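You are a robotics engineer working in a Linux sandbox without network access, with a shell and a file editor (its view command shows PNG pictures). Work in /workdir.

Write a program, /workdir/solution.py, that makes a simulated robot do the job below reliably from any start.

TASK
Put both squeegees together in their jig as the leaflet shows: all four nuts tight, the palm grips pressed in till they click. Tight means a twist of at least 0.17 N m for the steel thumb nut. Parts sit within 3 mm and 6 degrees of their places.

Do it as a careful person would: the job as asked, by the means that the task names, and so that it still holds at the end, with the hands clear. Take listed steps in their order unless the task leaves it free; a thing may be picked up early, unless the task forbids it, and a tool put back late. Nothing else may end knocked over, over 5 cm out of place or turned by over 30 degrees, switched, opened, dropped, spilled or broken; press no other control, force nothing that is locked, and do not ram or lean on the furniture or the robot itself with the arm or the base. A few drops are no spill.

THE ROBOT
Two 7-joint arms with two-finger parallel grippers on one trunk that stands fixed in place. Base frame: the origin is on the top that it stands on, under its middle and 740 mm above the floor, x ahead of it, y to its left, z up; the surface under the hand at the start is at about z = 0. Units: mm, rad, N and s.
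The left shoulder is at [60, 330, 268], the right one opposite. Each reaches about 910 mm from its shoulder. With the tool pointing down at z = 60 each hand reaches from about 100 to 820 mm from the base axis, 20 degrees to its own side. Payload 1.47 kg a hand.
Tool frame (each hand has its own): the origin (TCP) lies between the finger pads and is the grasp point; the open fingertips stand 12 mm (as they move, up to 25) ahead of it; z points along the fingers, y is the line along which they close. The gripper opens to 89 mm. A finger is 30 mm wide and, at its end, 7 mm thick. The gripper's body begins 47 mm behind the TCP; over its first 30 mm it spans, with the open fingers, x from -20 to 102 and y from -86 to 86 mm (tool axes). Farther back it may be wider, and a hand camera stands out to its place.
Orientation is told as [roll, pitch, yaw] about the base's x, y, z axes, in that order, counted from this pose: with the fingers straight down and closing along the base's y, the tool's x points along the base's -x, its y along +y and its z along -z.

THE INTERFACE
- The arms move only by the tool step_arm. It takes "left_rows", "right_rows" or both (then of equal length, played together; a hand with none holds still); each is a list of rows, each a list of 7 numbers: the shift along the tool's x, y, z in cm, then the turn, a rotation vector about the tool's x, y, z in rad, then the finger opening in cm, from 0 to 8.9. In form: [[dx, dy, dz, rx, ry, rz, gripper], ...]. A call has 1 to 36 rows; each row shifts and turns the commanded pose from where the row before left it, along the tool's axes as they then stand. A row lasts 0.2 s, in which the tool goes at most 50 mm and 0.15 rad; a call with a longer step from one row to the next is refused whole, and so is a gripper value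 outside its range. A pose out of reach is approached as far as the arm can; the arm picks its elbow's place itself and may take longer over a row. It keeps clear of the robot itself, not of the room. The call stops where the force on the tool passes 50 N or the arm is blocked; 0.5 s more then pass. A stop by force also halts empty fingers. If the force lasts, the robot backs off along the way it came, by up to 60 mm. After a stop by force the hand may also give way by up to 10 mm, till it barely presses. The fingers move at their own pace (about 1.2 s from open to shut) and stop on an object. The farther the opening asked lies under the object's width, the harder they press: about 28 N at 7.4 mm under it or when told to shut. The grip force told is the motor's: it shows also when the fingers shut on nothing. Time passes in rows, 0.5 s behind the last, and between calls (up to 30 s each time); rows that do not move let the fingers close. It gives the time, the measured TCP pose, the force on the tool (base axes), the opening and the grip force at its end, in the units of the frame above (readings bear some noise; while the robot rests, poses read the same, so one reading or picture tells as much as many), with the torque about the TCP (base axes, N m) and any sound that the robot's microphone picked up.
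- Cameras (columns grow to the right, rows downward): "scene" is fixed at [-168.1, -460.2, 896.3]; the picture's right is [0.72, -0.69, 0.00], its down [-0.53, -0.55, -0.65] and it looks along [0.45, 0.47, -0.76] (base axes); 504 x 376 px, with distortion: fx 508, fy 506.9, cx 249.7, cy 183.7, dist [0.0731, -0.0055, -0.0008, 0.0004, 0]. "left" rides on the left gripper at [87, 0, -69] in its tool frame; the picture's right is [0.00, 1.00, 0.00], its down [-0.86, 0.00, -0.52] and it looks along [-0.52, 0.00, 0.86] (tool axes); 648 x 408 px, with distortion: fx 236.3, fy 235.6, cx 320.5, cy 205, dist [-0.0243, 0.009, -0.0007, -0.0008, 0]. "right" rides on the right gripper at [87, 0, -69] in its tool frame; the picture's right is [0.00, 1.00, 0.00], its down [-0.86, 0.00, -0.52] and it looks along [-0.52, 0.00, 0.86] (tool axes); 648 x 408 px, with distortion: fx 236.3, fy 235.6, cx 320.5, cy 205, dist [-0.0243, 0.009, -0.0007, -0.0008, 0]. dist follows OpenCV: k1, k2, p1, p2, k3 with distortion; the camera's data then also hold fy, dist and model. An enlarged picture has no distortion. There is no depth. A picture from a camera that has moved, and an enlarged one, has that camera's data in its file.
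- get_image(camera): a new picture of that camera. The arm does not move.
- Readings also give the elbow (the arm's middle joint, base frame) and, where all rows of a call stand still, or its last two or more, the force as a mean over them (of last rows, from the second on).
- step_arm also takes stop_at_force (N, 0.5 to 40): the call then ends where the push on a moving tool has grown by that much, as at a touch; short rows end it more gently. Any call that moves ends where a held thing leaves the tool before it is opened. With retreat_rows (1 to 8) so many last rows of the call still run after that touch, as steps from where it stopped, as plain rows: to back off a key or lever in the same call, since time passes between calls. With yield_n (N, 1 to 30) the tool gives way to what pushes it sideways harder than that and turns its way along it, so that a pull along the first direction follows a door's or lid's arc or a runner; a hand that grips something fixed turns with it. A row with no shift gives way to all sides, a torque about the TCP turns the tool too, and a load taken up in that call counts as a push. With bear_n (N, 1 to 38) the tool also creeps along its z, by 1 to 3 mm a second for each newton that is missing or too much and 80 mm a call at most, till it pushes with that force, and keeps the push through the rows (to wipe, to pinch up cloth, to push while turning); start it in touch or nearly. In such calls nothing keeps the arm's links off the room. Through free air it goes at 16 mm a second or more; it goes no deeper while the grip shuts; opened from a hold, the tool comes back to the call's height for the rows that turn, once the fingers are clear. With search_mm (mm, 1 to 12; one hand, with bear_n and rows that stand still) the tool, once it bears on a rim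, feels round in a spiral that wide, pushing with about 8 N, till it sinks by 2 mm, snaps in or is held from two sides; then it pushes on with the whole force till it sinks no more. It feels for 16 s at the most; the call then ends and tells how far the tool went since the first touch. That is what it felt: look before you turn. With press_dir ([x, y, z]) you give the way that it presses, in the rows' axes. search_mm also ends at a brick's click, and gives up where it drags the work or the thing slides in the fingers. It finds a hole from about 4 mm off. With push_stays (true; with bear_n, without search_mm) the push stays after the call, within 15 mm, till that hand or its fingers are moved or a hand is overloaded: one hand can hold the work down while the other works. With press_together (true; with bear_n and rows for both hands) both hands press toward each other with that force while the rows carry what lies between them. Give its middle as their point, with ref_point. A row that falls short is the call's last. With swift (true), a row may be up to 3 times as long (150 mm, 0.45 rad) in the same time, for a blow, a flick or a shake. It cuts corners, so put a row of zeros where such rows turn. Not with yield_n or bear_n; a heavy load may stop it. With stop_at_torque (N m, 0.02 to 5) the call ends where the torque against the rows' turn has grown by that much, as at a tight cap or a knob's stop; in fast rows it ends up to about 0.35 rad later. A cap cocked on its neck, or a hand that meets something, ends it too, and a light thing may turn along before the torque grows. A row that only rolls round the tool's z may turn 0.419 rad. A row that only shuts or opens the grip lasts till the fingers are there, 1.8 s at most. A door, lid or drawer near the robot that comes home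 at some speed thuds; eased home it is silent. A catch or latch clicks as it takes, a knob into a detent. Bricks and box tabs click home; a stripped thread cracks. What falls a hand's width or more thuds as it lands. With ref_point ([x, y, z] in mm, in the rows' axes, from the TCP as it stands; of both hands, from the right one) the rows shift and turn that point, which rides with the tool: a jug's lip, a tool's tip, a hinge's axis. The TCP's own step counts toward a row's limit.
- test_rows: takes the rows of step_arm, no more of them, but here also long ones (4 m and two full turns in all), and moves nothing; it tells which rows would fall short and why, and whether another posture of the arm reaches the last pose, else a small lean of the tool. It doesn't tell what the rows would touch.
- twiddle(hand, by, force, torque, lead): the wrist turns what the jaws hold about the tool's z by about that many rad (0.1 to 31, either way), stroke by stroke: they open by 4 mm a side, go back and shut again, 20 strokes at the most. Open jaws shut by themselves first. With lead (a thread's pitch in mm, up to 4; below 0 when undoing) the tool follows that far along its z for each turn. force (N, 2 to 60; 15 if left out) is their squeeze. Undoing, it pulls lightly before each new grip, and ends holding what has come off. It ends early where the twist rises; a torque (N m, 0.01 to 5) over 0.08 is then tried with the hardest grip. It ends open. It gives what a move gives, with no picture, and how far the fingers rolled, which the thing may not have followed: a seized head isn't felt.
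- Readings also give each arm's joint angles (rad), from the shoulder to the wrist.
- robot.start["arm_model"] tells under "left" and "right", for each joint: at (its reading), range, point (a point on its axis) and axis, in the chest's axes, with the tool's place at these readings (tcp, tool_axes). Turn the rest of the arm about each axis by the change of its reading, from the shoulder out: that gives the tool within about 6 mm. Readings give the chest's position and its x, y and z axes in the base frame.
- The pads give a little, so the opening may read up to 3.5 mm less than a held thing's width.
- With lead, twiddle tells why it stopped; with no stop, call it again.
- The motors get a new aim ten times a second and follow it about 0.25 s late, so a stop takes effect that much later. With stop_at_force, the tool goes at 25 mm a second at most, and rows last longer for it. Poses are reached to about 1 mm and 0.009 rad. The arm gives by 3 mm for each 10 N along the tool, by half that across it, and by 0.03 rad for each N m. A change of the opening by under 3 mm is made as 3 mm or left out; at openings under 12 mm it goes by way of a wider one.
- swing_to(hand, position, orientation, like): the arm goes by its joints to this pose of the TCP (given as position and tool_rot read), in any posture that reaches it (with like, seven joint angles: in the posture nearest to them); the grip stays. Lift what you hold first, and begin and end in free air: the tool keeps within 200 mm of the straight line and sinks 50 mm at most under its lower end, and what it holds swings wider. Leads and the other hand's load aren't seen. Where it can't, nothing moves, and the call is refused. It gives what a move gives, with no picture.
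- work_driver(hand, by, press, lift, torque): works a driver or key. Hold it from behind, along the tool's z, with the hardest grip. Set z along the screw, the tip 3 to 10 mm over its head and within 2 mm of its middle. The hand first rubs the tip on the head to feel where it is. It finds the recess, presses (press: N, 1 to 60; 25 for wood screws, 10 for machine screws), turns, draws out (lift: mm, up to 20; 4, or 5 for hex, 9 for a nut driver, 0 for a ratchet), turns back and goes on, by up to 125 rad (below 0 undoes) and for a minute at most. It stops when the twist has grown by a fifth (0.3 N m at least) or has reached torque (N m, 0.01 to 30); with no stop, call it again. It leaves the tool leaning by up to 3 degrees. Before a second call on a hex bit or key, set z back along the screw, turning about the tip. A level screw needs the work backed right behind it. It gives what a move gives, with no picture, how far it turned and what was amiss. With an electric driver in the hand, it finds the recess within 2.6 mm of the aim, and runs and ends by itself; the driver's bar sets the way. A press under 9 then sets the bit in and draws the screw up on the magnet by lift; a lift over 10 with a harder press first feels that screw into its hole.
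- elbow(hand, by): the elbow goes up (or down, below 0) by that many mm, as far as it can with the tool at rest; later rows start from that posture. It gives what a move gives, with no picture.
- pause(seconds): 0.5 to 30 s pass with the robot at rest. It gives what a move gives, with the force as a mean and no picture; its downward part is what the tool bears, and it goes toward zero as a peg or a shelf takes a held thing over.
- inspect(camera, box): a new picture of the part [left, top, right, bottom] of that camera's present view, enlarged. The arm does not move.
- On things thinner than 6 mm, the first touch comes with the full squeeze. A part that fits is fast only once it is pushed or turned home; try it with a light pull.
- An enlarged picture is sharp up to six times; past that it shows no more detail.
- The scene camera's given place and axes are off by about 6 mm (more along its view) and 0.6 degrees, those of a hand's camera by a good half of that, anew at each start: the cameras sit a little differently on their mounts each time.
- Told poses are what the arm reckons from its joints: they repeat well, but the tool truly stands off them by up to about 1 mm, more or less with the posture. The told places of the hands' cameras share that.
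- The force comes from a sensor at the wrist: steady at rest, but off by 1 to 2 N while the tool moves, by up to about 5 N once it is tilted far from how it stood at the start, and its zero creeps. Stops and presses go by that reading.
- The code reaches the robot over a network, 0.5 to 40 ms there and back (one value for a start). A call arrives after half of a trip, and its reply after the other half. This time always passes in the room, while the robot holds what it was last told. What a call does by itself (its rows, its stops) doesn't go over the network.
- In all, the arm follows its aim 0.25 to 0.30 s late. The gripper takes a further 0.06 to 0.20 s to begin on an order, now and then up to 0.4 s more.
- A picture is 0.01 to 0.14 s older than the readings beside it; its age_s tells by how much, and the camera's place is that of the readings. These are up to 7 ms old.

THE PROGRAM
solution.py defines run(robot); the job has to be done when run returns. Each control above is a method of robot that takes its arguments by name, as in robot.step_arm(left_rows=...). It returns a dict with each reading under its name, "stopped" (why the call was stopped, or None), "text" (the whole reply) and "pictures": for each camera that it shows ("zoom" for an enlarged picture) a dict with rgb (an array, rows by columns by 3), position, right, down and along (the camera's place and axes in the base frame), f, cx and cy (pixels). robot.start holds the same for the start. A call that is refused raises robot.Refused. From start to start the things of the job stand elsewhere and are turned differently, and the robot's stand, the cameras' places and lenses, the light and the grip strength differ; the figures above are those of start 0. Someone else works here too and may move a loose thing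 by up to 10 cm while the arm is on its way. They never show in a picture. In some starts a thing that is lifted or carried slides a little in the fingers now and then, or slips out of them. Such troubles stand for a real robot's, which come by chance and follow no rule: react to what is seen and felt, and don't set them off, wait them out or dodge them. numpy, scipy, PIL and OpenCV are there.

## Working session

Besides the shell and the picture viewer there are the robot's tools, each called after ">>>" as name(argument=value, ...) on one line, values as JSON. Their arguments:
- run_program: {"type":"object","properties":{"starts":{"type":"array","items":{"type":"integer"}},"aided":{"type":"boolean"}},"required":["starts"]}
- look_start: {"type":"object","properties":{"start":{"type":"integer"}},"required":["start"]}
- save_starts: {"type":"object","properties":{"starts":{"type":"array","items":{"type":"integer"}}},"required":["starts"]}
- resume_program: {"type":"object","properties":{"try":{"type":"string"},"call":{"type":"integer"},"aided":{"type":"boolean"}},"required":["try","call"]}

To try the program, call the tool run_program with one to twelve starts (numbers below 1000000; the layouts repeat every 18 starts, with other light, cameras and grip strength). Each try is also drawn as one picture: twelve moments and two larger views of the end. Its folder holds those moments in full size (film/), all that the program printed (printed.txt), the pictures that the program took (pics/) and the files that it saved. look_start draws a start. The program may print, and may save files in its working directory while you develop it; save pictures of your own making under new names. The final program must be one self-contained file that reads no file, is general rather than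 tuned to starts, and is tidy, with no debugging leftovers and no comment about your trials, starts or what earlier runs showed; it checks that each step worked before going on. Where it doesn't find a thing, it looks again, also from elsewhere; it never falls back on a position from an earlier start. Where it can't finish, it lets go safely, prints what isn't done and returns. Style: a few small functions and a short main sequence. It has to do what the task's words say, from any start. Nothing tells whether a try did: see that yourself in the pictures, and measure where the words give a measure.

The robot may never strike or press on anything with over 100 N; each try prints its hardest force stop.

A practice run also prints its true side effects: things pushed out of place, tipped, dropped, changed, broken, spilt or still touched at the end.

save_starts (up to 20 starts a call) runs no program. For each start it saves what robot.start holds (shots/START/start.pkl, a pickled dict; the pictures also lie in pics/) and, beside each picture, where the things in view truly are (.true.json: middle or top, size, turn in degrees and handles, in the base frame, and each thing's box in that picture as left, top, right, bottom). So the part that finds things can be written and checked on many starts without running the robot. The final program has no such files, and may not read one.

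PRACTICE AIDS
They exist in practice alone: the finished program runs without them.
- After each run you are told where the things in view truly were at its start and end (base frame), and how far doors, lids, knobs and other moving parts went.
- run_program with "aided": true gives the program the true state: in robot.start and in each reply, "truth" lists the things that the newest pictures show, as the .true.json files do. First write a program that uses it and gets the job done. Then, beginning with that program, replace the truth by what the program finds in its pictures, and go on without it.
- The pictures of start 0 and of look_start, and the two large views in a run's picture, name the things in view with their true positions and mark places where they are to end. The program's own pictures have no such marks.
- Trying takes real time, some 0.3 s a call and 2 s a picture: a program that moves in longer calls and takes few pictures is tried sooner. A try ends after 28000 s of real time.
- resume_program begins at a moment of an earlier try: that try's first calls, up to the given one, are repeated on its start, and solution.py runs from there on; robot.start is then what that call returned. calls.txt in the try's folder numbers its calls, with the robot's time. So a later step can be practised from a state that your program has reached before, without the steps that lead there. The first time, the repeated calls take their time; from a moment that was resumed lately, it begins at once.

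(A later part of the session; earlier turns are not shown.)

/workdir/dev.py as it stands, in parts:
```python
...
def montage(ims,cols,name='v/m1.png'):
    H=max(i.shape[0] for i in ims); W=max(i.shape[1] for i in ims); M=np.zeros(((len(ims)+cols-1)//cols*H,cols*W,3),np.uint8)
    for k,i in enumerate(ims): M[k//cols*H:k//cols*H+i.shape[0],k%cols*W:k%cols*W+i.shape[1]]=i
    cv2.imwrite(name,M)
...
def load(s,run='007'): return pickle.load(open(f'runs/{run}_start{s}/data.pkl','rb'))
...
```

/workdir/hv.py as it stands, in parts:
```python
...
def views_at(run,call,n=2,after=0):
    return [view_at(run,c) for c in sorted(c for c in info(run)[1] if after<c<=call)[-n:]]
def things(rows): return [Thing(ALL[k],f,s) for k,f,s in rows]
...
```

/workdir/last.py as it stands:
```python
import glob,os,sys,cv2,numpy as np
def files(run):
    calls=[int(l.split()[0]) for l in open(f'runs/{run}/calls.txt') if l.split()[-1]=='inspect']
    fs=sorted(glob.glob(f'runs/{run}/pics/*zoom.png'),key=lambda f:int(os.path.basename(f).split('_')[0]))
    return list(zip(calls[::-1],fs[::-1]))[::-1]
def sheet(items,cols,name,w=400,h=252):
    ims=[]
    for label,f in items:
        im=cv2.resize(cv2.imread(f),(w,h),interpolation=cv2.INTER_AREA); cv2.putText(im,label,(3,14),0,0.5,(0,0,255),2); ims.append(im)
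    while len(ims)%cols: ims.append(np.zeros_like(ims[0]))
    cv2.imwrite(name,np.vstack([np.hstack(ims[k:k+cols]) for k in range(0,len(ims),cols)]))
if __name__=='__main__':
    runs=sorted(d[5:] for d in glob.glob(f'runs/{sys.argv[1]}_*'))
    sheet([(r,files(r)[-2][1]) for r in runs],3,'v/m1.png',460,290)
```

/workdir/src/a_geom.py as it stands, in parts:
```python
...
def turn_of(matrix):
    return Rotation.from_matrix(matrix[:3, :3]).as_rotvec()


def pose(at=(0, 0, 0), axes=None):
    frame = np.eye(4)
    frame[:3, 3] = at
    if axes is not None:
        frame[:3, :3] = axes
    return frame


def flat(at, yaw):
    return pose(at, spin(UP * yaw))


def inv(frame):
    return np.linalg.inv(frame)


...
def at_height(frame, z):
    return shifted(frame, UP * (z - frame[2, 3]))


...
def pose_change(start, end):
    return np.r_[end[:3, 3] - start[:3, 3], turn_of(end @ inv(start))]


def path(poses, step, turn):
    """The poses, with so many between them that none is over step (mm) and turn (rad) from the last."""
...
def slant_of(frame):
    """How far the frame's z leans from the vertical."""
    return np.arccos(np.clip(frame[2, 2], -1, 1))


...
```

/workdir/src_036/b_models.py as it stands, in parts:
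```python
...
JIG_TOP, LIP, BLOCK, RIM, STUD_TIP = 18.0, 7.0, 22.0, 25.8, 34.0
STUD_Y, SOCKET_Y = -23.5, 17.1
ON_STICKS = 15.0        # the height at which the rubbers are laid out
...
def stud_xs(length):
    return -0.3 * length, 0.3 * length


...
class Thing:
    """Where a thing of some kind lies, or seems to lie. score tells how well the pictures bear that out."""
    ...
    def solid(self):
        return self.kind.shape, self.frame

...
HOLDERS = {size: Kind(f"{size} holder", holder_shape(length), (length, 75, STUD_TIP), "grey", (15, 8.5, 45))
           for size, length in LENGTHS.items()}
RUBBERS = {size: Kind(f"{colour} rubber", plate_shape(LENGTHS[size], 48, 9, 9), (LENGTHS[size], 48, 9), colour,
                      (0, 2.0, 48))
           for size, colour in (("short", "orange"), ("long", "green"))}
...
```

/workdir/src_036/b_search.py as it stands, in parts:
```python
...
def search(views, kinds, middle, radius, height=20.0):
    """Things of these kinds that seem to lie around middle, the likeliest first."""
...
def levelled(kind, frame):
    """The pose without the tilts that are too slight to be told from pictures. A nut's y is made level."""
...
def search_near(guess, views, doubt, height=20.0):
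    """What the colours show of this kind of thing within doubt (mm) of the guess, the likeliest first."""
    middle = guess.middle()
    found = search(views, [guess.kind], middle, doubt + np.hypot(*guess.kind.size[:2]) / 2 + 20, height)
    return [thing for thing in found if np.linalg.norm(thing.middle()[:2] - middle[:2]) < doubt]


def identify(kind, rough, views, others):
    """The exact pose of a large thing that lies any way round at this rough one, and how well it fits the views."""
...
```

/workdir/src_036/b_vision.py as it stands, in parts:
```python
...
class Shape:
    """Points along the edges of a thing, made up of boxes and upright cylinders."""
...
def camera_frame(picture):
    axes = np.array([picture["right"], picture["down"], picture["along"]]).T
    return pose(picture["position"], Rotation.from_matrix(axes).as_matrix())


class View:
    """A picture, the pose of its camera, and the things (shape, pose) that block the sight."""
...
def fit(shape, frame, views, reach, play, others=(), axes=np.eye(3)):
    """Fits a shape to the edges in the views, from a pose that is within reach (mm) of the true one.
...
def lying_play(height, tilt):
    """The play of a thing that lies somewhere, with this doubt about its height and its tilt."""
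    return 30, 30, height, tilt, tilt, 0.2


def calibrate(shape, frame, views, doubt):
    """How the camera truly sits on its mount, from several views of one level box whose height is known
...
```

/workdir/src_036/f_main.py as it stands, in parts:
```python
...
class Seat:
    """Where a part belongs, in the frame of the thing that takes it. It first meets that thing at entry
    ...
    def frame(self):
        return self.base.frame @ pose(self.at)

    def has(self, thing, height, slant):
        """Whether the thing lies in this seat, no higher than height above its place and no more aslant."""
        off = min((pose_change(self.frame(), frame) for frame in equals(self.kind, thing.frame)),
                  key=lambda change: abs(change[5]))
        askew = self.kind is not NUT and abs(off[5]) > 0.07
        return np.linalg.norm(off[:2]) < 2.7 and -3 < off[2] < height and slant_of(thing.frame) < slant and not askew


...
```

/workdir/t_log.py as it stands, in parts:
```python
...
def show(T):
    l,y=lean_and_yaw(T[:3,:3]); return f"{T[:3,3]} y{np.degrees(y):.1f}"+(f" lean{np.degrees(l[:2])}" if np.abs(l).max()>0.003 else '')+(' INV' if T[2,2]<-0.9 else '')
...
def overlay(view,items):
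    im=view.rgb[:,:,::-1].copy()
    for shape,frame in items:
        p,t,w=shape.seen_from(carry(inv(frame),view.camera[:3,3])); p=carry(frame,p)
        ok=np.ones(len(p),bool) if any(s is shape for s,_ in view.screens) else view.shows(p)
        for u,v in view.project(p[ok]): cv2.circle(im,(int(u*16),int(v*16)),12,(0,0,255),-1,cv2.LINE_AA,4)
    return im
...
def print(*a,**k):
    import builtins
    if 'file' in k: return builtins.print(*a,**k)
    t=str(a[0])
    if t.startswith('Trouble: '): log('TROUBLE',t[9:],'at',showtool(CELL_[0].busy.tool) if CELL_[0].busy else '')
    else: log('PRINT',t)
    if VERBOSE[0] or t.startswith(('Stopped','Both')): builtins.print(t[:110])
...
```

```bash
cd /workdir && cat > o908.py <<'E'
from dev import *
import json
from last import files
F=dict(files('036_start908'))
def V(c,err=np.eye(4)):
    p=json.load(open(F[c][:-3]+'json')); p['rgb']=cv2.imread(F[c])[:,:,::-1].copy()
    return View(p,camera_frame(p)@err,[])
if __name__=='__main__':
    for c in sorted(F):
        if c<140 or c in(260,262,315,317,347,349,386,388): 
            v=V(c); print(c,v.camera[:3,3],v.camera[:3,2],v.f)
E
python o908.py; grep -n "def search_near" -A25 src/b_search.py; grep -n "def recognise(" -A40 src/b_search.py;  grep -n "def levelled" -A16 src/*.py
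```

```text
13 [337.3 569.2 399.4] [-0.52  0.   -0.86] 352.3
16 [287.9 569.5 435.1] [ 0.01  0.   -1.  ] 352.3
19 [336.7 129.9 400.3] [-0.52 -0.   -0.86] 352.3
22 [288.5 129.6 434.8] [ 0.01 -0.   -1.  ] 352.3
27 [ 336.9 -569.8  398. ] [-0.51 -0.   -0.86] 352.3
31 [ 288.7 -569.9  433.1] [ 0. -0. -1.] 352.3
34 [ 336.7 -130.7  398.9] [-0.52  0.01 -0.86] 352.3
37 [ 288.2 -130.6  434.1] [ 0. -0. -1.] 352.3
42 [283.3 198.5 209.2] [ 0.46  0.24 -0.85] 379.9
46 [345.5 258.4 245.9] [ 0.03  0.09 -1.  ] 361.5
49 [417.9 147.5 183.9] [-0.54  0.51 -0.67] 388.6
52 [413.1 227.7 266.7] [-0.52 -0.02 -0.86] 682.8
56 [323.6 195.3 236.3] [-0.04 -0.08 -1.  ] 348.1
59 [291.8 342.4 199.9] [ 0.27 -0.7  -0.66] 396.8
65 [ 296.1 -403.4  209. ] [ 0.39  0.35 -0.85] 346.4
69 [ 341.1 -329.5  245.7] [ 0.    0.09 -1.  ] 326.7
72 [ 438.5 -420.8  183.6] [-0.64  0.37 -0.67] 385.6
75 [ 415.1 -343.6  266.2] [-0.5  -0.14 -0.85] 537.7
79 [ 334.7 -397.   236.3] [-0.02 -0.09 -1.  ] 314.3
82 [ 269.4 -262.   200.3] [ 0.43 -0.61 -0.67] 379.3
87 [337.2 569.8 399.8] [-0.52 -0.   -0.86] 352.3
91 [288.4 569.1 434.3] [ 0.01 -0.   -1.  ] 352.3
94 [336.5 129.  398.9] [-0.52  0.   -0.86] 352.3
97 [288.3 129.1 434.6] [ 0.01  0.   -1.  ] 352.3
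102 [ 336.4 -569.7  398.9] [-0.52 -0.   -0.86] 352.3
105 [ 288.5 -571.1  433.3] [ 0.01  0.   -1.  ] 352.3
108 [ 337.1 -130.6  398.4] [-0.52  0.   -0.86] 352.3
111 [ 287.9 -130.5  434.3] [ 0.01  0.   -1.  ] 352.3
114 [290.3  50.6 393.2] [-0.31 -0.41 -0.86] 371.2
116 [369.3 -10.1 393.1] [-0.31 -0.41 -0.86] 371.3
121 [547.8 174.  255.5] [-0.5   0.14 -0.86] 501.3
123 [468.8 234.3 255.6] [-0.5   0.13 -0.86] 374.9
129 [452.7 310.4 154.5] [-0.   -0.52 -0.86] 270.8
260 [296.  -43.2 256.1] [-0.27 -0.44 -0.85] 381.0
262 [223.   25.6 256.4] [-0.27 -0.44 -0.86] 361.1
315 [ 281.5 -169.   252.1] [-0.2   0.48 -0.86] 410.8
317 [ 208.2 -100.4  251.8] [-0.19  0.48 -0.85] 422.3
347 [ 281.4 -168.1  252.1] [-0.19  0.48 -0.86] 410.7
349 [209.  -99.9 252.4] [-0.19  0.48 -0.86] 422.3
386 [290.8 -47.4 245.7] [-0.27 -0.44 -0.86] 360.5
388 [220.5  24.3 245.1] [-0.27 -0.44 -0.86] 339.2
99:def search_near(guess, views, doubt, height=20.0):
100-    """What the colours show of this kind of thing within doubt (mm) of the guess, the likeliest first."""
101-    middle = guess.middle()
102-    found = search(views, [guess.kind], middle, doubt + np.hypot(*guess.kind.size[:2]) / 2 + 20, height)
103-    return [thing for thing in found if np.linalg.norm(thing.middle()[:2] - middle[:2]) < doubt]
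104-
105-
106-def identify(kind, rough, views, others):
107-    """The exact pose of a large thing that lies any way round at this rough one, and how well it fits the views."""
108-    count = 4 if kind is JIG else 1 if kind.reversible else 2
109-    tries = [fit(kind.shape, rough @ flat([0, 0, 0], 2 * np.pi * k / count), views, 7, lying_play(7, 0.1), others)
110-             for k in range(count)]
111-    tries = [fit(kind.shape, frame, views, 2, lying_play(4, 0.1), others) for frame, _ in tries]
112-    frame, score = max(tries, key=lambda found: found[1])
113-    points = carry(frame, kind.shape.edges[:, :3])
114-    open_share = np.mean([view.shows(points, others).mean() for view in views])
115-    return Thing(kind, levelled(kind, frame), score * min(1, open_share / 0.35))
116-
117-
118-def recognise_lying(guess, views, doubt, others):
119-    """The poses at which the colours show a large thing that lies about level."""
120-    kind, found = guess.kind, []
121-    roughs = (rough for height in (20, 12, 30, 42, 54) for rough in search_near(guess, views, doubt, height)[:1]
122-              if rough.score > 0.62 or kind is JIG)
123-    for rough in itertools.chain(roughs, [guess] * (guess.score == LEFT_THERE)):
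124-        found.append(identify(kind, rough.frame, views, others))
310:def recognise(guess, views, doubt, others, fallen):
311-    """The thing that two close views show near the guess, or None. If fallen, it may lie at any height and tilt."""
312-    found = (recognise_by_edges(guess, views, doubt, others, fallen) if guess.kind.small or fallen
313-             else recognise_lying(guess, views, doubt, others))
314-    clear = [thing for thing in found if thing.score > guess.kind.clear]
315-    return max(clear, key=lambda thing: thing.score, default=None)
src/b_search.py:84:def levelled(kind, frame):
src/b_search.py-85-    """The pose without the tilts that are too slight to be told from pictures. A nut's y is made level."""
src/b_search.py-86-    if kind is not NUT and frame[2, 2] < 0:
src/b_search.py-87-        upright = levelled(kind, overturned(kind, frame))
src/b_search.py-88-        return upright if kind in PLATES else overturned(kind, upright)
src/b_search.py-89-    if kind is NUT:
src/b_search.py-90-        slant = next((rest for rest in NUT_SLANTS if abs(slant_of(frame) - rest) < 0.15), slant_of(frame))
src/b_search.py-91-        yaw, lean = np.arctan2(frame[1, 2], frame[0, 2]), [0, slant, 0]
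src/b_search.py-92-    else:
src/b_search.py-93-        lean, yaw = lean_and_yaw(frame)
src/b_search.py-94-        lean = lean @ spin(UP * yaw)
src/b_search.py-95-        lean *= np.abs(lean) * kind.size[[1, 0, 2]] / 2 > 1.5
src/b_search.py-96-    return pose(kind.middle(frame), spin(UP * yaw) @ spin(lean)) @ pose(-UP * kind.size[2] / 2)
src/b_search.py-97-
src/b_search.py-98-
src/b_search.py-99-def search_near(guess, views, doubt, height=20.0):
src/b_search.py-100-    """What the colours show of this kind of thing within doubt (mm) of the guess, the likeliest first."""
```

```bash
cd /workdir && cat > o908b.py <<'E'
from o908 import *
def calib(cs):
    views=[V(c) for c in cs]
    found=search(views,list(RUBBERS.values()),np.array([330,np.sign(views[0].camera[1,3])*300,0]),250)
    g=max(found,key=lambda t:t.score)
    rough=search_near(g,views,25)[0]
    box=Shape().box(*rough.kind.shape.boxes[0])
    e,f,s=calibrate(box,rough.frame,views,30)
    if abs(f[2,3]-ON_STICKS)<3.5:
        r,_,s=calibrate(box,at_height(f,ON_STICKS),views,0.001); e=e@r
    print(g.kind.name,show(f),e[:3,3],np.degrees(turn_of(e)),s); return e
EL=calib([42,46,49,52,56,59]); ER=calib([65,69,72,75,79,82])
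pickle.dump((EL,ER),open('e908.pkl','wb'))
E
python o908b.py
cat > o908c.py <<'E'
from o908 import *
EL,ER=pickle.load(open('e908.pkl','rb'))
H,R=HOLDERS['long'],RUBBERS['long']
vs=[V(260,ER),V(262,ER)]
g=max(search(vs,[R],np.array([200,-80,0]),200,34),key=lambda t:t.score); print(show(g.frame),g.score)
t=identify(R,g.frame,vs,[]); print(show(t.frame),t.score)
h0=at_height(t.frame@pose([0,-(STUD_Y-9),0]),18)
ims=[]
for cs,E in (((260,262),ER),((315,317),EL),((347,349),EL),((386,388),ER),((411,413),EL)):
    vs=[V(c,E) for c in cs]
    h,hs=fit(H.shape,h0,vs,4,lying_play(0.5,0.001),[(R.shape,h0@pose([0,STUD_Y-9,LIP]))])
    place=h@pose([0,STUD_Y-9,LIP])
    r,rs=fit(R.shape,place,vs,4,lying_play(3,0.03),[(H.shape,h)])
    d=pose_change(place,r); print(cs,'holder',show(h),round(hs,2),'| rubber',(inv(place)@r)[:3,3],np.degrees(turn_of(inv(place)@r)),round(rs,2),'slant',slant_of(levelled(R,r)))
    ims+=[overlay(v,[(R.shape,r)]) for v in vs]
montage(ims[:4],2)
E
python o908c.py
```

```text
orange rubber [339.46 224.68  15.06] yaw 89.94 lean [0. 0.] [-2.93 -1.05 -3.91] [-0.05  0.13  0.13] 0.6025126653618483
green rubber [ 339.56 -365.02   14.72] yaw 89.82 lean [-0. -0.] [0.73 1.31 2.04] [ 0.21 -0.01  0.02] 0.5196323064517555
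[222.  -70.   27.7] yaw 81.00 lean [0. 0.] 0.93529212474823
[220.87 -69.23  29.  ] yaw 83.27 lean [ 1.93 -0.23] 0.5252428978668926
(260, 262) holder [189.35 -65.2   18.1 ] yaw 82.60 lean [ 1.93 -0.25] 0.61 | rubber [0.11 0.3  0.51] [-0.04  1.19  0.31] 0.45 slant 0.0
(315, 317) holder [189.85 -65.77  18.07] yaw 83.03 lean [ 1.93 -0.24] 0.66 | rubber [-0.25  0.53 -0.16] [0.46 1.45 0.06] 0.49 slant 0.0
(347, 349) holder [190.07 -65.98  18.07] yaw 83.05 lean [ 1.93 -0.24] 0.62 | rubber [-0.28  0.62  0.4 ] [0.48 1.55 0.01] 0.5 slant 0.0
(386, 388) holder [189.23 -65.6   18.06] yaw 82.63 lean [ 1.93 -0.25] 0.61 | rubber [0.13 0.34 0.82] [-0.16  1.09  0.36] 0.45 slant 0.0
(411, 413) holder [189.88 -66.06  18.06] yaw 82.97 lean [ 1.93 -0.24] 0.62 | rubber [-0.16  0.46  0.59] [0.51 1.65 0.06] 0.5 slant 0.0
```

```bash
cd /workdir && sed -i 's/^h0=at_height(t.frame@pose(\[0,-(STUD_Y-9),0\]),18)/h0=laid_flat(t.frame@pose([0,-(STUD_Y-9),0]),18)/' o908c.py && python o908c.py; grep -h "check" runs/035_*/log.txt | awk '{print $4, $(NF)}' | sort | awk '{print}' | head -0; python - <<'E'
import glob,re
from collections import defaultdict
S=defaultdict(list)
for f in sorted(glob.glob('/workdir/runs/03[0-5]_*/log.txt')):
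    kind=None
    for l in open(f):
        if 'FIND' in l: kind=l.split('FIND')[1].strip()
        m=re.search(r'check (True|False) .* sc ([\d.]+)',l)
        if m: S[kind].append((float(m[2]),m[1][0],f.split('/')[3]))
for k,v in S.items():
    v.sort(); print(k,len(v),[(a,b) for a,b,c in v[:10]],'median',v[len(v)//2][0])
E
```

```text
[222.  -70.   27.7] yaw 81.00 lean [0. 0.] 0.93529212474823
[220.87 -69.23  29.  ] yaw 83.27 lean [ 1.93 -0.23] 0.5252428978668926
(260, 262) holder [189.24 -65.71  18.05] yaw 83.27 lean [0. 0.] 0.64 | rubber [0.07 0.17 0.56] [ 0.03  0.06 -0.33] 0.46 slant 0.0
(315, 317) holder [189.72 -66.08  18.12] yaw 83.57 lean [0. 0.] 0.67 | rubber [-0.39  0.4  -0.06] [ 0.35 -0.24 -0.43] 0.5 slant 0.0
(347, 349) holder [189.94 -66.4   18.12] yaw 83.50 lean [0. 0.] 0.64 | rubber [-0.23  0.48  0.45] [ 0.4  -0.07 -0.38] 0.5 slant 0.0
(386, 388) holder [189.09 -66.07  18.05] yaw 83.28 lean [0. 0.] 0.65 | rubber [0.1  0.18 0.25] [-0.05 -0.17 -0.36] 0.45 slant 0.0
(411, 413) holder [189.67 -66.49  18.17] yaw 83.38 lean [0. 0.] 0.64 | rubber [-0.12  0.25  0.63] [ 0.39  0.01 -0.31] 0.49 slant 0.0
long holder 12 [(0.68, 'T'), (0.71, 'T'), (0.71, 'T'), (0.72, 'T'), (0.73, 'T'), (0.73, 'T'), (0.74, 'T'), (0.75, 'T'), (0.76, 'T'), (0.77, 'T')] median 0.74
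short holder 12 [(0.68, 'T'), (0.69, 'T'), (0.7, 'T'), (0.72, 'T'), (0.72, 'T'), (0.72, 'T'), (0.73, 'T'), (0.73, 'T'), (0.73, 'T'), (0.73, 'T')] median 0.73
green rubber 12 [(0.52, 'T'), (0.6, 'T'), (0.63, 'T'), (0.63, 'T'), (0.66, 'T'), (0.67, 'T'), (0.68, 'T'), (0.7, 'T'), (0.71, 'T'), (0.73, 'T')] median 0.68
orange rubber 12 [(0.58, 'T'), (0.65, 'T'), (0.65, 'T'), (0.66, 'T'), (0.68, 'T'), (0.69, 'T'), (0.7, 'T'), (0.7, 'T'), (0.7, 'T'), (0.72, 'T')] median 0.7
long clamp strip 13 [(0.62, 'T'), (0.75, 'F'), (0.77, 'T'), (0.78, 'T'), (0.79, 'T'), (0.8, 'T'), (0.81, 'T'), (0.81, 'T'), (0.85, 'T'), (0.86, 'T')] median 0.81
short clamp strip 12 [(0.72, 'T'), (0.77, 'T'), (0.79, 'T'), (0.82, 'T'), (0.84, 'T'), (0.85, 'T'), (0.87, 'T'), (0.87, 'T'), (0.88, 'T'), (0.89, 'T')] median 0.87
thumb nut 48 [(0.76, 'T'), (0.78, 'T'), (0.79, 'F'), (0.79, 'T'), (0.79, 'T'), (0.79, 'T'), (0.79, 'T'), (0.79, 'T'), (0.79, 'T'), (0.79, 'T')] median 0.82
```

View /workdir/v/m1.png

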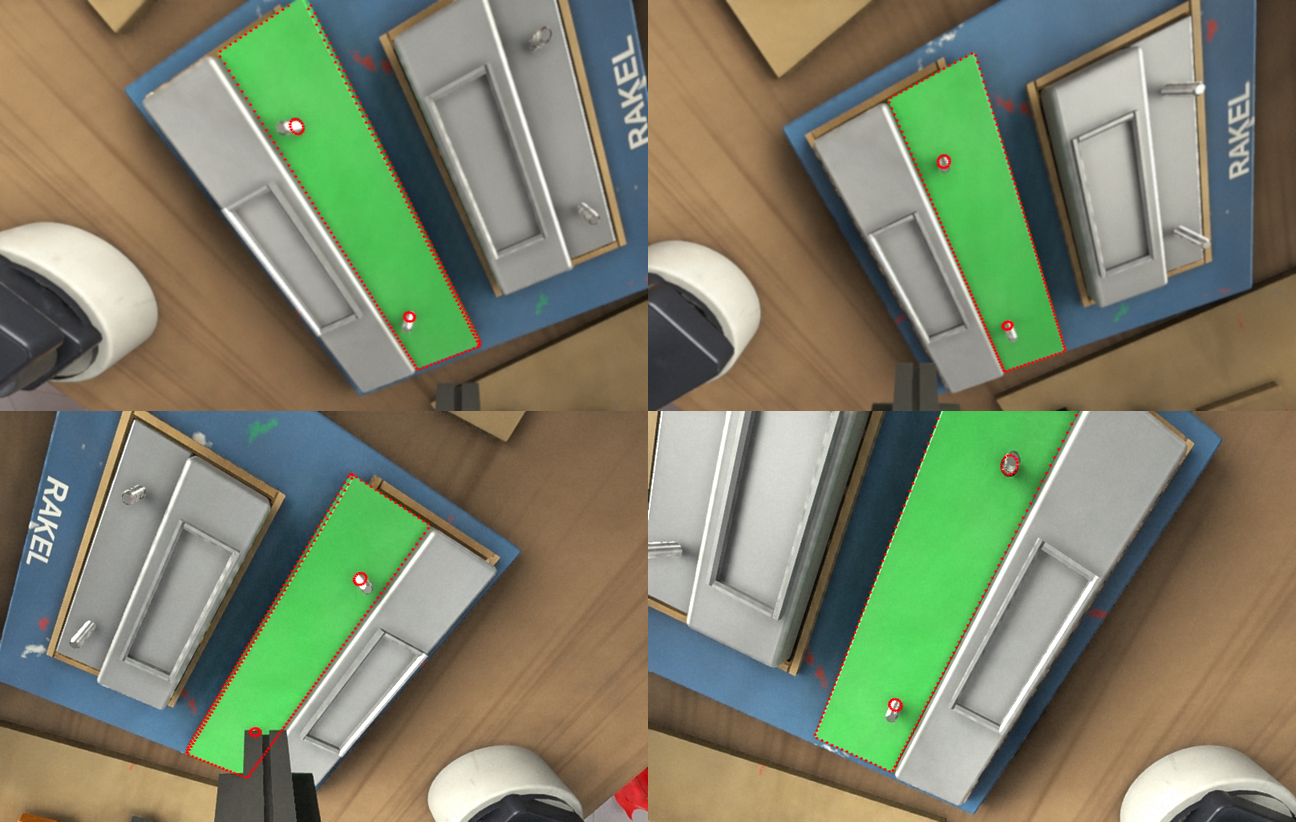

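```bash
cd /workdir; grep -n "score *[<>]\|\.clear" src/*.py; sed -n 118,200p src/b_search.py; grep -n "def watch_load" -A28 src/c_arm.py
```

```text
src/b_models.py:81:        self.hold, self.reversible, self.clear = hold, reversible, clear
src/b_search.py:122:              if rough.score > 0.62 or kind is JIG)
src/b_search.py:125:        if found[-1].score > kind.clear + 0.1:
src/b_search.py:218:        if better.score < thing.score + 0.003:
src/b_search.py:314:    clear = [thing for thing in found if thing.score > guess.kind.clear]
src/d_cell.py:24:        self.clearings = []    # where the rubbers lay: free room once they are taken
src/d_cell.py:84:        self.clearings = [guess.frame for guess in self.rubbers()]
src/d_cell.py:127:                if score > 0.37:
src/d_cell.py:150:        ribs = thing and thing.kind is NUT and any(grip.covers(thing) and grip.score > 0.75
src/d_cell.py:157:        views = self.look(guess, 130) if thing is None and guess.score > 0.7 else []
src/d_cell.py:160:        if views and fallen and guess.score >= HANDLED:
src/d_cell.py:172:                for guess in [guess for guess in self.likeliest(kind)[:5] if guess.score > 0.6 - 0.1 * attempt]:
src/d_cell.py:173:                    fallen = kind is not JIG and (guess.score >= HANDLED or attempt > 2)
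src/d_cell.py:199:        if score > base.kind.clear - 0.05:
src/e_plan.py:101:    spots = [frame @ pose([x, 0, 0]) for frame in cell.clearings for x in ((-85, 85) if kind.small else (0,))]
src/e_plan.py:103:            if all(np.linalg.norm(guess.middle() - spot[:3, 3]) > 55 for guess in cell.guesses if guess.score > 0.7)]
src/e_plan.py:132:            near = [guess for guess in cell.guesses if guess.score > 0.6
src/f_main.py:37:    if score < 0.5:
src/f_main.py:144:    if score < 0.5 or not seat.has(seen, 2.7, 0.04):
def recognise_lying(guess, views, doubt, others):
    """The poses at which the colours show a large thing that lies about level."""
    kind, found = guess.kind, []
    roughs = (rough for height in (20, 12, 30, 42, 54) for rough in search_near(guess, views, doubt, height)[:1]
              if rough.score > 0.62 or kind is JIG)
    for rough in itertools.chain(roughs, [guess] * (guess.score == LEFT_THERE)):
        found.append(identify(kind, rough.frame, views, others))
        if found[-1].score > kind.clear + 0.1:
            break
    return found


# ---------------------------------------------------------------- finding small or fallen things by their edges

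BINS = 8


def novelty(view, others):
    """For each pixel: 1, or less where an edge of the other things shows."""
    image, eye = np.ones(view.rgb.shape[:2], np.float32), view.camera[:3, 3]
    for shape, frame in others:
        points, tangents, _ = shape.seen_from(carry(inv(frame), eye))
        shown = view.shows(carry(frame, points), [other for other in others if other[1] is not frame])
        ends = np.stack([view.project(carry(frame, points + k * tangents))[shown] for k in (-3, 3)], 1)
        thickness = int(2.5 * view.f / np.linalg.norm(frame[:3, 3] - eye)) + 1
        cv2.polylines(image, list(np.int32(ends)), False, 0.4, thickness)
    return image


def edge_maps(view, centre, step, reach):
    """For a window of reach cells around the pixel centre, each step pixels wide: how near each cell lies
    to an edge. There is one map for each direction of edges and one for all of them. Two more tell
    where the colour sought is, and where it is missing."""
    cells = np.indices((2 * reach + 1,) * 2)[::-1].transpose(1, 2, 0)
    pixels = centre + step * (cells - reach)
    tones = np.log(view.sample(cv2.GaussianBlur(view.tones, (0, 0), 0.3 * step), pixels))
    grey = tones.mean(2, keepdims=True)
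    down, right = np.gradient(np.dstack([grey, 1.15 * (tones - grey)]), axis=(0, 1))
    angle = np.arctan2(2 * (right * down).sum(2), (right ** 2 - down ** 2).sum(2)) / 2
    strength = 2 * np.sqrt((right ** 2 + down ** 2).sum(2))
    inside = ((pixels > 0) & (pixels < view.rgb.shape[1::-1])).all(2)
    normal = np.dstack([np.cos(angle), np.sin(angle)])
    crest = strength >= np.maximum(view.sample(strength, cells + normal), view.sample(strength, cells - normal))
    clear = inside * crest * strength ** 2 / (strength ** 2 + (0.03 + 2 * np.percentile(strength, 25)) ** 2)
    clear *= view.sample(view.novel, pixels)
    maps = [clear * np.cos(angle - k * np.pi / BINS) ** 8 for k in range(BINS)] + [clear]
    maps = [sum(share * cv2.dilate(image, cv2.getStructuringElement(cv2.MORPH_ELLIPSE, (size, size)))
                for size, share in ((1, 0.2), (3, 0.5), (5, 0.3))) for image in maps]
    tint = view.sample(view.tint, pixels)
    return np.float32([*maps, inside * tint, inside * (tint - 1)])


def template(kind, frame, view, grain):
    """The pixels at which the thing's edges would show, with the map and the weight of each.
    Edges beside a nut count against it, as do the wrong colour within a thing and the dark beside a palm grip."""
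    eye = carry(inv(frame), view.camera[:3, 3])
    points, tangents, weights = (column[::max(1, int(grain))] for column in kind.shape.seen_from(eye))
    pixels, ahead = (view.project(carry(frame, spots)) for spots in (points, points + tangents))
    bins = np.rint(np.arctan2(*(ahead - pixels).T[::-1]) / np.pi * BINS + BINS / 2).astype(int) % BINS
    areas = [(kind.core, BINS + 2, 0.6)] * (kind is not NUT)
    if kind.small:
        across = 5 * grain * unit(np.cross(tangents, points - eye))
        beside = np.vstack([points + across, points - across])
        beside = beside[~kind.shape.hides(beside + 60 * unit(beside - eye), eye, 3 * grain)]
        areas.append((beside, BINS, -0.6) if kind is NUT else (beside, BINS + 1, -0.45))
    found = [(view.project(carry(frame, spots)), np.full(len(spots), channel), np.full(len(spots), weight) / len(spots))
             for spots, channel, weight in areas]
    return [np.concatenate(column) for column in zip((pixels, bins, weights / weights.sum()), *found)]


def sweep(kind, turns, views, middle, doubt, grain):
    """Tries the thing with each of the turns at all places within doubt (mm along x, y and z) of middle.
    Returns the best place for each turn, the likeliest first."""
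    ticks = [np.arange(-reach, reach + 0.1, grain * pitch) for reach, pitch in zip(doubt, (1.5, 1.5, 2.5))]
    shifts = np.stack(np.meshgrid(*ticks), -1).reshape(len(ticks[1]), -1, 3)
    frames = [pose(middle, axes) @ pose(-UP * kind.size[2] / 2) for axes in turns]
    totals = np.zeros((len(frames), *shifts.shape[:2]), np.float32)
    for view in views:
        centre, step = view.project(middle), grain * view.f / np.linalg.norm(middle - view.camera[:3, 3])
        cells = (view.project(middle + shifts) - centre) / step
        span, margin = int(np.abs(cells).max()) + 1, int(0.7 * np.linalg.norm(kind.size) / grain) + 10
        windows = sliding_window_view(edge_maps(view, centre, step, span + margin), (2 * span + 1,) * 2, (1, 2))
        for frame, total in zip(frames, totals):
257:    def watch_load(self, view):
258-        """Finds in the view how the load sits between the fingers, in which it may have slid."""
259-        shape, frame, axes = self.load.kind.shape, self.tool @ self.load.frame, self.tool[:3, :3]
260-        kept = fit(shape, frame, [view], 2, (2, 1.0, 0.5, 0.001, 0.004, 0.004), axes=axes)
261-        slid = fit(shape, frame, [view], 8, (6, 1.0, 4, 0.001, 0.15, 0.004), axes=axes)
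262-        frame, self.load.score = slid if slid[1] > kept[1] + 0.05 else kept
263-        self.load.frame = inv(self.tool) @ frame
```

```bash
cd /workdir && python - <<'E'
import glob,re
from collections import defaultdict
S=defaultdict(list)
for f in sorted(glob.glob('/workdir/runs/0[23][0-9]_*/log.txt')):
    r=f.split('/')[3]
    if int(r[:3])<26: continue
    kind=None
    for l in open(f):
        if 'FIND' in l: kind=l.split('FIND')[1].strip()
        if kind is None:
            m=re.search(r'calib \d.* ([\d.]+)$',l.strip())
            if m: S['calib',''].append((float(m[1]),r))
            continue
        k=kind.split()[-1]
        for name,pat in (('check',r'check (?:True|False) .* sc ([\d.]+)'),('last',r'last look \[.* sc ([\d.]+)'),('lastfail',r'last look ([\d.]+)$'),('examine',r'examine .*-> \[.* sc ([\d.]+)'),('sight',r'  sight \[.*\] sc ([\d.]+)'),('sightfail',r'sight failed ([\d.]+)'),('load',r'load sc ([\d.]+)')):
            m=re.search(pat,l.strip('\n'))
            if m: S[name,k].append((float(m[1]),r))
for k,v in sorted(S.items()):
    v.sort(); print(k,len(v),[a for a,c in v[:12]],'med',v[len(v)//2][0], v[0][1])
E
```

```text
('calib', '') 144 [0.49, 0.49, 0.5, 0.5, 0.5, 0.5, 0.51, 0.51, 0.51, 0.51, 0.51, 0.51] med 0.57 029_start11
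('check', 'holder') 73 [0.64, 0.65, 0.67, 0.67, 0.68, 0.68, 0.68, 0.69, 0.69, 0.69, 0.69, 0.69] med 0.73 026_start555
('check', 'nut') 90 [0.76, 0.77, 0.78, 0.78, 0.78, 0.79, 0.79, 0.79, 0.79, 0.79, 0.79, 0.79] med 0.82 035_start728
('check', 'rubber') 71 [0.52, 0.53, 0.54, 0.55, 0.55, 0.56, 0.58, 0.59, 0.6, 0.61, 0.63, 0.63] med 0.69 035_start728
('check', 'strip') 71 [0.62, 0.67, 0.71, 0.71, 0.71, 0.72, 0.72, 0.74, 0.74, 0.74, 0.75, 0.76] med 0.83 035_start728
('examine', 'grip') 114 [0.59, 0.61, 0.62, 0.62, 0.62, 0.63, 0.63, 0.64, 0.64, 0.64, 0.64, 0.64] med 1.28 033_start15
('examine', 'holder') 83 [0.67, 0.69, 0.69, 0.69, 0.7, 0.7, 0.72, 0.72, 0.72, 0.72, 0.73, 0.73] med 0.77 029_start1
('examine', 'jig') 36 [0.51, 0.53, 0.53, 0.53, 0.54, 0.54, 0.54, 0.54, 0.55, 0.55, 0.55, 0.55] med 0.57 029_start7
('examine', 'nut') 336 [0.54, 0.57, 0.63, 0.65, 0.65, 0.67, 0.67, 0.68, 0.69, 0.69, 0.7, 0.71] med 0.85 035_start735
('examine', 'rubber') 106 [0.66, 0.69, 0.69, 0.69, 0.7, 0.7, 0.7, 0.71, 0.71, 0.72, 0.72, 0.73] med 0.81 035_start728
('examine', 'strip') 97 [0.56, 0.69, 0.69, 0.69, 0.69, 0.69, 0.71, 0.71, 0.72, 0.72, 0.74, 0.74] med 0.82 035_start735
('last', 'grip') 101 [0.53, 0.6, 0.62, 0.65, 0.65, 0.68, 0.68, 0.7, 0.71, 0.71, 0.74, 0.75] med 0.88 029_start13
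('last', 'holder') 83 [0.54, 0.65, 0.66, 0.67, 0.67, 0.68, 0.68, 0.68, 0.68, 0.69, 0.69, 0.69] med 0.74 035_start731
('last', 'nut') 282 [0.54, 0.57, 0.58, 0.66, 0.67, 0.69, 0.73, 0.74, 0.77, 0.77, 0.77, 0.78] med 0.85 026_start541
('last', 'rubber') 92 [0.71, 0.71, 0.71, 0.71, 0.71, 0.73, 0.73, 0.73, 0.74, 0.74, 0.74, 0.74] med 0.79 029_start11
('last', 'strip') 94 [0.58, 0.73, 0.75, 0.76, 0.76, 0.76, 0.77, 0.77, 0.77, 0.78, 0.78, 0.79] med 0.85 029_start1
('lastfail', 'grip') 8 [0.26, 0.28, 0.35, 0.37, 0.38, 0.45, 0.48, 0.5] med 0.38 029_start17
('lastfail', 'nut') 8 [0.1, 0.12, 0.12, 0.15, 0.28, 0.29, 0.3, 0.48] med 0.28 029_start2
('load', 'grip') 71 [0.62, 0.64, 0.69, 0.7, 0.7, 0.71, 0.71, 0.72, 0.72, 0.72, 0.73, 0.73] med 0.78 035_start723
('load', 'holder') 73 [0.75, 0.75, 0.76, 0.76, 0.76, 0.76, 0.77, 0.77, 0.77, 0.77, 0.78, 0.78] med 0.81 029_start7
('load', 'nut') 142 [0.7, 0.73, 0.73, 0.76, 0.76, 0.77, 0.77, 0.77, 0.77, 0.78, 0.78, 0.78] med 0.82 035_start726
('load', 'rubber') 73 [0.72, 0.74, 0.75, 0.75, 0.75, 0.75, 0.76, 0.76, 0.77, 0.77, 0.77, 0.78] med 0.83 026_start553
('load', 'strip') 73 [0.65, 0.71, 0.72, 0.73, 0.75, 0.78, 0.78, 0.79, 0.8, 0.81, 0.81, 0.81] med 0.86 026_start555
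('sight', 'grip') 71 [0.64, 0.64, 0.64, 0.65, 0.67, 0.68, 0.7, 0.71, 0.71, 0.71, 0.72, 0.72] med 0.76 029_start13
('sight', 'holder') 73 [0.53, 0.58, 0.58, 0.59, 0.59, 0.59, 0.6, 0.6, 0.6, 0.6, 0.61, 0.61] med 0.66 035_start728
('sight', 'nut') 142 [0.58, 0.63, 0.64, 0.65, 0.66, 0.67, 0.67, 0.68, 0.69, 0.69, 0.69, 0.69] med 0.77 035_start735
('sight', 'rubber') 73 [0.55, 0.56, 0.59, 0.61, 0.62, 0.63, 0.66, 0.66, 0.67, 0.67, 0.68, 0.71] med 0.77 026_start542
('sight', 'strip') 73 [0.58, 0.6, 0.63, 0.66, 0.67, 0.69, 0.7, 0.7, 0.7, 0.7, 0.7, 0.7] med 0.73 035_start731
('sightfail', 'grip') 7 [0.75, 0.81, 0.86, 0.86, 0.88, 0.93, 0.93] med 0.86 029_start9
('sightfail', 'holder') 5 [0.71, 0.76, 0.77, 0.79, 0.83] med 0.77 029_start14
('sightfail', 'nut') 2 [0.85, 0.88] med 0.88 029_start11
('sightfail', 'rubber') 9 [0.76, 0.77, 0.78, 0.79, 0.8, 0.81, 0.83, 0.87, 0.9] med 0.8 029_start7
('sightfail', 'strip') 9 [0.67, 0.77, 0.84, 0.86, 0.86, 0.86, 0.86, 0.88, 0.89] med 0.86 029_start11
```

```bash
cd /workdir && cat > chk.py <<'E'
from hv import *
from multiprocessing import Pool
def job(run):
    out=[]; kind=None
    if not os.path.exists(f'runs/{run}/views.pkl'): return out
    for l in open(f'runs/{run}/log.txt'):
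        if 'FIND' in l: kind=l.split('FIND')[1].strip()
        m=re.match(r'\[(\d+) .*check True .* sc ([\d.]+)',l)
        if m and 'rubber' in kind:
            c=int(m[1])
            try:
                st=pickle.load(open([f for f in sorted(glob.glob(f'runs/{run}/state*.pkl')) if int(f[-8:-4])>=c][0],'rb'))
                vs=views_at(run,c,2)
            except Exception as e: continue
            A=things(st['assembly']); 
            if A[-1].kind.name!=kind: continue
            R=A[-1]; others=[t.solid() for t in A[:-1]]; K=R.kind
            s0=fit(K.shape,R.frame,vs,4,lying_play(3,0.03),others)[1]
            wrong=[]
            for x in stud_xs(K.size[0]):
                for a in (-1,1):
                    ang=a*18/(0.6*K.size[0]); piv=pose([x,9,0]); d=piv@flat([0,0,0],ang)@inv(piv)
                    place=R.frame@d; oth=[(s,place@inv(R.frame)@f) for s,f in others]
                    f,s=fit(K.shape,place,vs,4,lying_play(3,0.03),oth)
                    seat=Seat(K,Thing(K,place),(0,0,0),1,1)
                    wrong.append((round(s,2),bool(seat.has(Thing(K,levelled(K,f)),2.7,0.04))))
            for d in ([0,-18,0],[8,0,0],[0,0,-9],[0,0,-18]):
                place=R.frame@pose(d); oth=[(s,place@inv(R.frame)@f) for s,f in others]
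                f,s=fit(K.shape,place,vs,4,lying_play(3,0.03),oth)
                seat=Seat(K,Thing(K,place),(0,0,0),1,1)
                wrong.append((round(s,2),bool(seat.has(Thing(K,levelled(K,f)),2.7,0.04))))
            out.append((run,kind,float(m[2]),round(s0,2),wrong))
    return out
if __name__=='__main__':
    runs=sorted(d[5:] for d in glob.glob('runs/026_*')+glob.glob('runs/029_*')+glob.glob('runs/035_*'))
    with Pool(6) as p: R=sum(p.map(job,runs),[])
    print(len(R))
    for k in range(8):
        acc=sorted((r[4][k][0] for r in R if r[4][k][1]),reverse=True); print(k,len(acc),[float(a) for a in acc[:10]])
    print(sorted(float(r[3]) for r in R)[:12])
E
nproc; time python chk.py
```

```text
2
70
0 18 [0.41, 0.4, 0.39, 0.39, 0.38, 0.37, 0.37, 0.36, 0.36, 0.35]
1 3 [0.43, 0.42, 0.39]
2 7 [0.43, 0.42, 0.42, 0.41, 0.4, 0.4, 0.35]
3 30 [0.43, 0.42, 0.38, 0.38, 0.38, 0.38, 0.37, 0.37, 0.37, 0.37]
4 37 [0.61, 0.61, 0.6, 0.58, 0.57, 0.57, 0.57, 0.56, 0.56, 0.55]
5 4 [0.72, 0.71, 0.66, 0.57]
6 28 [0.64, 0.6, 0.58, 0.57, 0.57, 0.56, 0.55, 0.55, 0.53, 0.53]
7 19 [0.58, 0.58, 0.55, 0.54, 0.5, 0.5, 0.49, 0.49, 0.47, 0.47]
[0.52, 0.52, 0.53, 0.55, 0.55, 0.57, 0.59, 0.6, 0.6, 0.61, 0.62, 0.63]
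real	1m11.896s
user	2m20.471s
sys	0m1.808s
```

```bash
cd /workdir && sed -n 1,84p src/b_search.py; sed -n 200,316p src/b_search.py
```

```text
# ---------------------------------------------------------------- finding things by colour and outline

CELL = 2.0


def colour_maps(view):
    """How far each pixel is of each colour, told against the warm tone of the wood."""
    plain = view.tones.transpose(2, 0, 1) - 20
    red, green, blue = np.log(plain + 8)
    cool, leafy = blue - red, green - (red + blue) / 2
    woody = cool[(cool > -0.9) & (cool < 0) & (np.abs(leafy - 0.04) < 0.07)]
    cool = cool - (np.percentile(woody, 20) + 0.03 if woody.size > 0.05 * cool.size else -0.45)
    above = lambda value, limit, soft=0.16: np.clip((value - limit) / soft + 0.5, 0, 1).astype(np.float32)
    glaring = above(plain[1] - plain[2], 68, 20) * (plain[0] > plain[1] - 5)     # orange in too much light
    grey, light = above(cool, 0.2) * above(-cool, -0.75) * above(-leafy, -0.25), np.log(plain.mean(0) + 8)
    return {"grey": grey,
            "dark": grey * above(np.median(light) - light, 0.2, 0.25),
            "blue": above(cool, 0.72),
            "green": above(leafy, 0.33) * above(cool, 0.0),
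            "orange": np.maximum(above(-cool, 0.28) * above(leafy, 0.04, 0.05), glaring)}


def plan_view(views, middle, radius, height):
    """The colour maps as seen from above, on a square grid at this height, averaged over the views."""
    ticks = np.arange(-radius, radius + 1, CELL)
    points = np.stack([*np.meshgrid(middle[0] + ticks, middle[1] + ticks), np.full((len(ticks),) * 2, height)], -1)
    coarse = points[::4, ::4]
    count = np.full(points.shape[:2], 0.01, np.float32)
    sums = defaultdict(lambda: np.full_like(count, 0.0035))
    for view in views:
        shown = view.shows(coarse.reshape(-1, 3)).reshape(coarse.shape[:2])
        shown = np.kron(shown, np.ones((4, 4), bool))[:len(ticks), :len(ticks)]
        pixels = view.project(points)
        count += shown
        for name, image in colour_maps(view).items():
            sums[name] += shown * view.sample(image, pixels)
    maps = defaultdict(lambda: np.zeros_like(count), {name: image / count for name, image in sums.items()})
    maps["blue"] = cv2.morphologyEx(maps["blue"], cv2.MORPH_CLOSE, np.ones((9, 9)))     # over the pockets' walls
    return maps


def outline_match(image, length, width, open_back):
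    """For each cell: how well a filled rectangle that lies along the rows there stands out."""
    def mean(dx, dy, size_x, size_y):
        blurred = cv2.blur(image, (int(size_x / CELL) | 1, int(size_y / CELL) | 1))
        return np.roll(blurred, (-round(dy / CELL), -round(dx / CELL)), (0, 1))
    ends = [mean(s * (length / 2 - 5), 0, 6, width - 6) for s in (-1, 1)]
    inside = (mean(0, 0, length - 4, width - 4) + np.minimum(*ends)) / 2
    around = [mean(s * (length / 2 + 8), 0, 8, width) for s in (-1, 1)]
    around += [mean(0, s * (width / 2 + 8), length, 8) for s in ((-1,) if open_back else (-1, 1))]
    return inside - 0.6 * np.mean(around, 0) - 0.4 * np.max(around, 0)


def search(views, kinds, middle, radius, height=20.0):
    """Things of these kinds that seem to lie around middle, the likeliest first."""
    maps = plan_view(views, middle, radius, height)
    found = []
    for kind in kinds:
        image = maps[kind.colour]
        length, width = (20, 20) if kind is NUT else kind.size[:2]
        centre, size = (len(image) - 1) / 2, image.shape
        best, yaws = np.zeros(size, np.float32), np.zeros(size)
        for degrees in np.arange(*((-130, -50) if kind is LEAFLET else (0, 180)), 900 / length):
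            turn = cv2.getRotationMatrix2D((centre, centre), degrees, 1)
            match = outline_match(cv2.warpAffine(image, turn, size), length, width, kind is LEAFLET)
            match = cv2.warpAffine(match, turn, size, flags=cv2.WARP_INVERSE_MAP | cv2.INTER_LINEAR)
            yaws[match > best] = np.radians(degrees)
            best = np.maximum(best, match)
        while best.max() > 0.35:
            row, column = np.unravel_index(best.argmax(), size)
            at = [*(middle[:2] + (np.array([column, row]) - centre) * CELL), height - min(0.7 * kind.size[2], 13)]
            found.append(Thing(kind, flat(at, yaws[row, column]), float(best.max())))
            cv2.circle(best, (int(column), int(row)), int(max(width, length / 2) / CELL), 0, -1)
    return sorted(found, key=lambda thing: -thing.score)


def overturned(kind, frame):
    """The pose of a thing that takes the same room, upside down."""
    return frame @ pose(UP * kind.size[2], spin([0, np.pi, 0]))


def levelled(kind, frame):
        for frame, total in zip(frames, totals):
            pixels, bins, weights = template(kind, frame, view, grain)
            x, y = np.clip(np.rint((pixels - centre) / step).astype(int) + margin, 0, 2 * margin).T
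            match = np.tensordot(np.float32(weights), windows[np.int_(bins), y, x], 1)
            total += view.sample(match, cells + span) / len(views)
    found = [Thing(kind, shifted(frame, shifts.reshape(-1, 3)[total.argmax()]), float(total.max()))
             for frame, total in zip(frames, totals)]
    return sorted(found, key=lambda thing: -thing.score)


def climb(thing, views, grain):
    """Turns and shifts a thing bit by bit, for as long as that makes it match better."""
    sizes = grain * np.array([5.2, 8.8, 4]) / thing.kind.size[[1, 0, 0]]
    steps = [spin(sizes * step) for step in itertools.product((-1, 0, 1), repeat=3)]
    thing = Thing(thing.kind, thing.frame, -1)
    while True:
        turns = thing.frame[:3, :3] @ steps
        better = sweep(thing.kind, turns, views, thing.middle(), np.multiply(grain, [6, 6, 10]), grain)[0]
        if better.score < thing.score + 0.003:
            return thing
        thing = better


def likely_turns(guess, fallen):
    """The ways that the thing may be turned, in groups. A large one that falls keeps about its heading."""
    kind = guess.kind
    if kind is NUT:
        slants = NUT_SLANTS + NUT_LEANS if fallen else NUT_SLANTS
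        return [[spin(UP * k * np.pi / 12) @ spin([0, slant, 0])
                 for slant in slants for k in range(24 if np.sin(slant) > 0.1 else 1)]]
    yaws, pitches = np.degrees(heading(guess.frame)) + np.arange(-30, 31, 5), (-9, 0, 9)
    if kind is PALM_GRIP:
        yaws, pitches = range(0, 180, 6), range(-14, 15, 7)
    return [Rotation.from_euler("ZYX", list(itertools.product(yaws, pitches, [roll])), degrees=True).as_matrix()
            for roll in ((0, -45, 45, 90) if fallen else (0,))]


def sunk(thing, others):
    """The share of the thing's core that would lie within the table or the other things."""
    core = carry(thing.frame, thing.kind.core) + UP * 2
    inside = [shape.distance(carry(inv(frame), core)) == 0 for shape, frame in others]
    return np.any([core[:, 2] < 0, *inside], 0).mean()


def mirage(frame, views, others):
    """Up to 1 as far as nothing would bear a palm grip at this pose, and 1 more as far as its dark
    is that of the leaflet or another grip behind it."""
    rim, core = carry(frame, PALM_GRIP.shape.edges[:, :3]), carry(frame, PALM_GRIP.core)
    gaps = [shape.distance(carry(inv(place), rim)).min() for shape, place in others]
    dark = [(shape, place) for shape, place in others if shape in (PALM_GRIP.shape, LEAFLET.shape)]
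    borrowed = np.mean([~view.shows(core + 40 * unit(core - view.camera[:3, 3]), dark) for view in views])
    return np.clip(min(rim[:, 2].min() - ON_STICKS, *gaps, 14) / 10 - 0.4, 0, 1) + borrowed


def ribbed(frame, views):
    """Whether a palm grip's top shows its ribs (up to 1) or is plain (down to -1); 0 if it is turned away."""
    along, shares = np.arange(-80, 80) * RIB_PITCH / 20, []
    points = carry(frame, np.stack(np.meshgrid(along, np.arange(-7, 8), 16), -1)[:, :, 0])
    for view in views:
        if unit(view.camera[:3, 3] - frame[:3, 3]) @ frame[:3, 2] > 0.3:
            tones = np.log(view.sample(view.tones, view.project(points))).mean((0, 2))
            tones -= np.polyval(np.polyfit(along, tones, 4), along)
            shares.append(tones.reshape(8, 20).mean(0).var() / (tones.var() + 1e-9))
    return np.clip(4 * max(shares) - 1.4, -1, 1) if shares else 0


def stands(frame):
    """Whether a nut at this pose stands on one of its ends, so that it is alike from all sides."""
    return not -0.99 < frame[2, 2] < 0.85


def knurled(frame, views, others):
    """The share of a lying nut's knurls that show. Its rims alone look like any straight edge."""
    return fit(nut_sides(), frame, views, 0, np.repeat([0.01, 0.0001], 3), others)[1]


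def roughly(guess, views, doubt, others, fallen):
    """A few poses within doubt (mm) of the guess at which the edges match best."""
    kind, (x, y, z), count = guess.kind, guess.middle(), int(np.ceil(doubt / 36))
    for view in views:
        view.novel, view.tint = novelty(view, others), colour_maps(view)["dark" if kind is PALM_GRIP else kind.colour]
    coarse, *finer = (0.5, 0.5) if kind is NUT else (1.0, 0.5) if kind.small else (2.5, 2.0, 1.0)
    ticks, reach = (2 * np.arange(count) + 1 - count) * doubt / count, (doubt / count, doubt / count, 12)
    tiles = list(itertools.product(x + ticks, y + ticks, (15, 38, 61) if fallen else [max(z, 18)]))
    found = []
    for turns in likely_turns(guess, fallen):
        roughs = [rough for tile in tiles for rough in sweep(kind, turns, views, np.array(tile), reach, coarse)[:8]]
        found += sorted(roughs, key=lambda rough: sunk(rough, others) / 2 - rough.score)[:1 if found else 4]
    if not (kind.small or kind.reversible):
        found += [Thing(kind, rough.frame @ flat([0, 0, 0], np.pi)) for rough in found]
    for grain in finer:
        found = [climb(rough, views, grain) for rough in found]
    return found


def recognise_by_edges(guess, views, doubt, others, fallen):
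    kind, found = guess.kind, []
    for rough in roughly(guess, views, doubt, others, fallen) + [guess] * (guess.score == LEFT_THERE):
        frame, share = fit(kind.shape, rough.frame, views, 1.5, lying_play(3, 0.1), others)
        score = sweep(kind, [frame[:3, :3]], views, kind.middle(frame), (0, 0, 0), 0.5)[0].score
        score += share / 2 + (min(guess.score, 1) - 1) / 5 - sunk(Thing(kind, frame), others) / 2
        if kind is NUT and not stands(frame):
            score -= 2 * max(0, 0.42 - knurled(frame, views, others))
        if kind is PALM_GRIP:
            frame = max(frame, overturned(kind, frame), key=lambda way: ribbed(way, views))
            score += 0.25 * ribbed(frame, views) - 0.35 * mirage(frame, views, others)
        found.append(Thing(kind, levelled(kind, frame), score))
    return found


def recognise(guess, views, doubt, others, fallen):
    """The thing that two close views show near the guess, or None. If fallen, it may lie at any height and tilt."""
    found = (recognise_by_edges(guess, views, doubt, others, fallen) if guess.kind.small or fallen
             else recognise_lying(guess, views, doubt, others))
    clear = [thing for thing in found if thing.score > guess.kind.clear]
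    return max(clear, key=lambda thing: thing.score, default=None)
```

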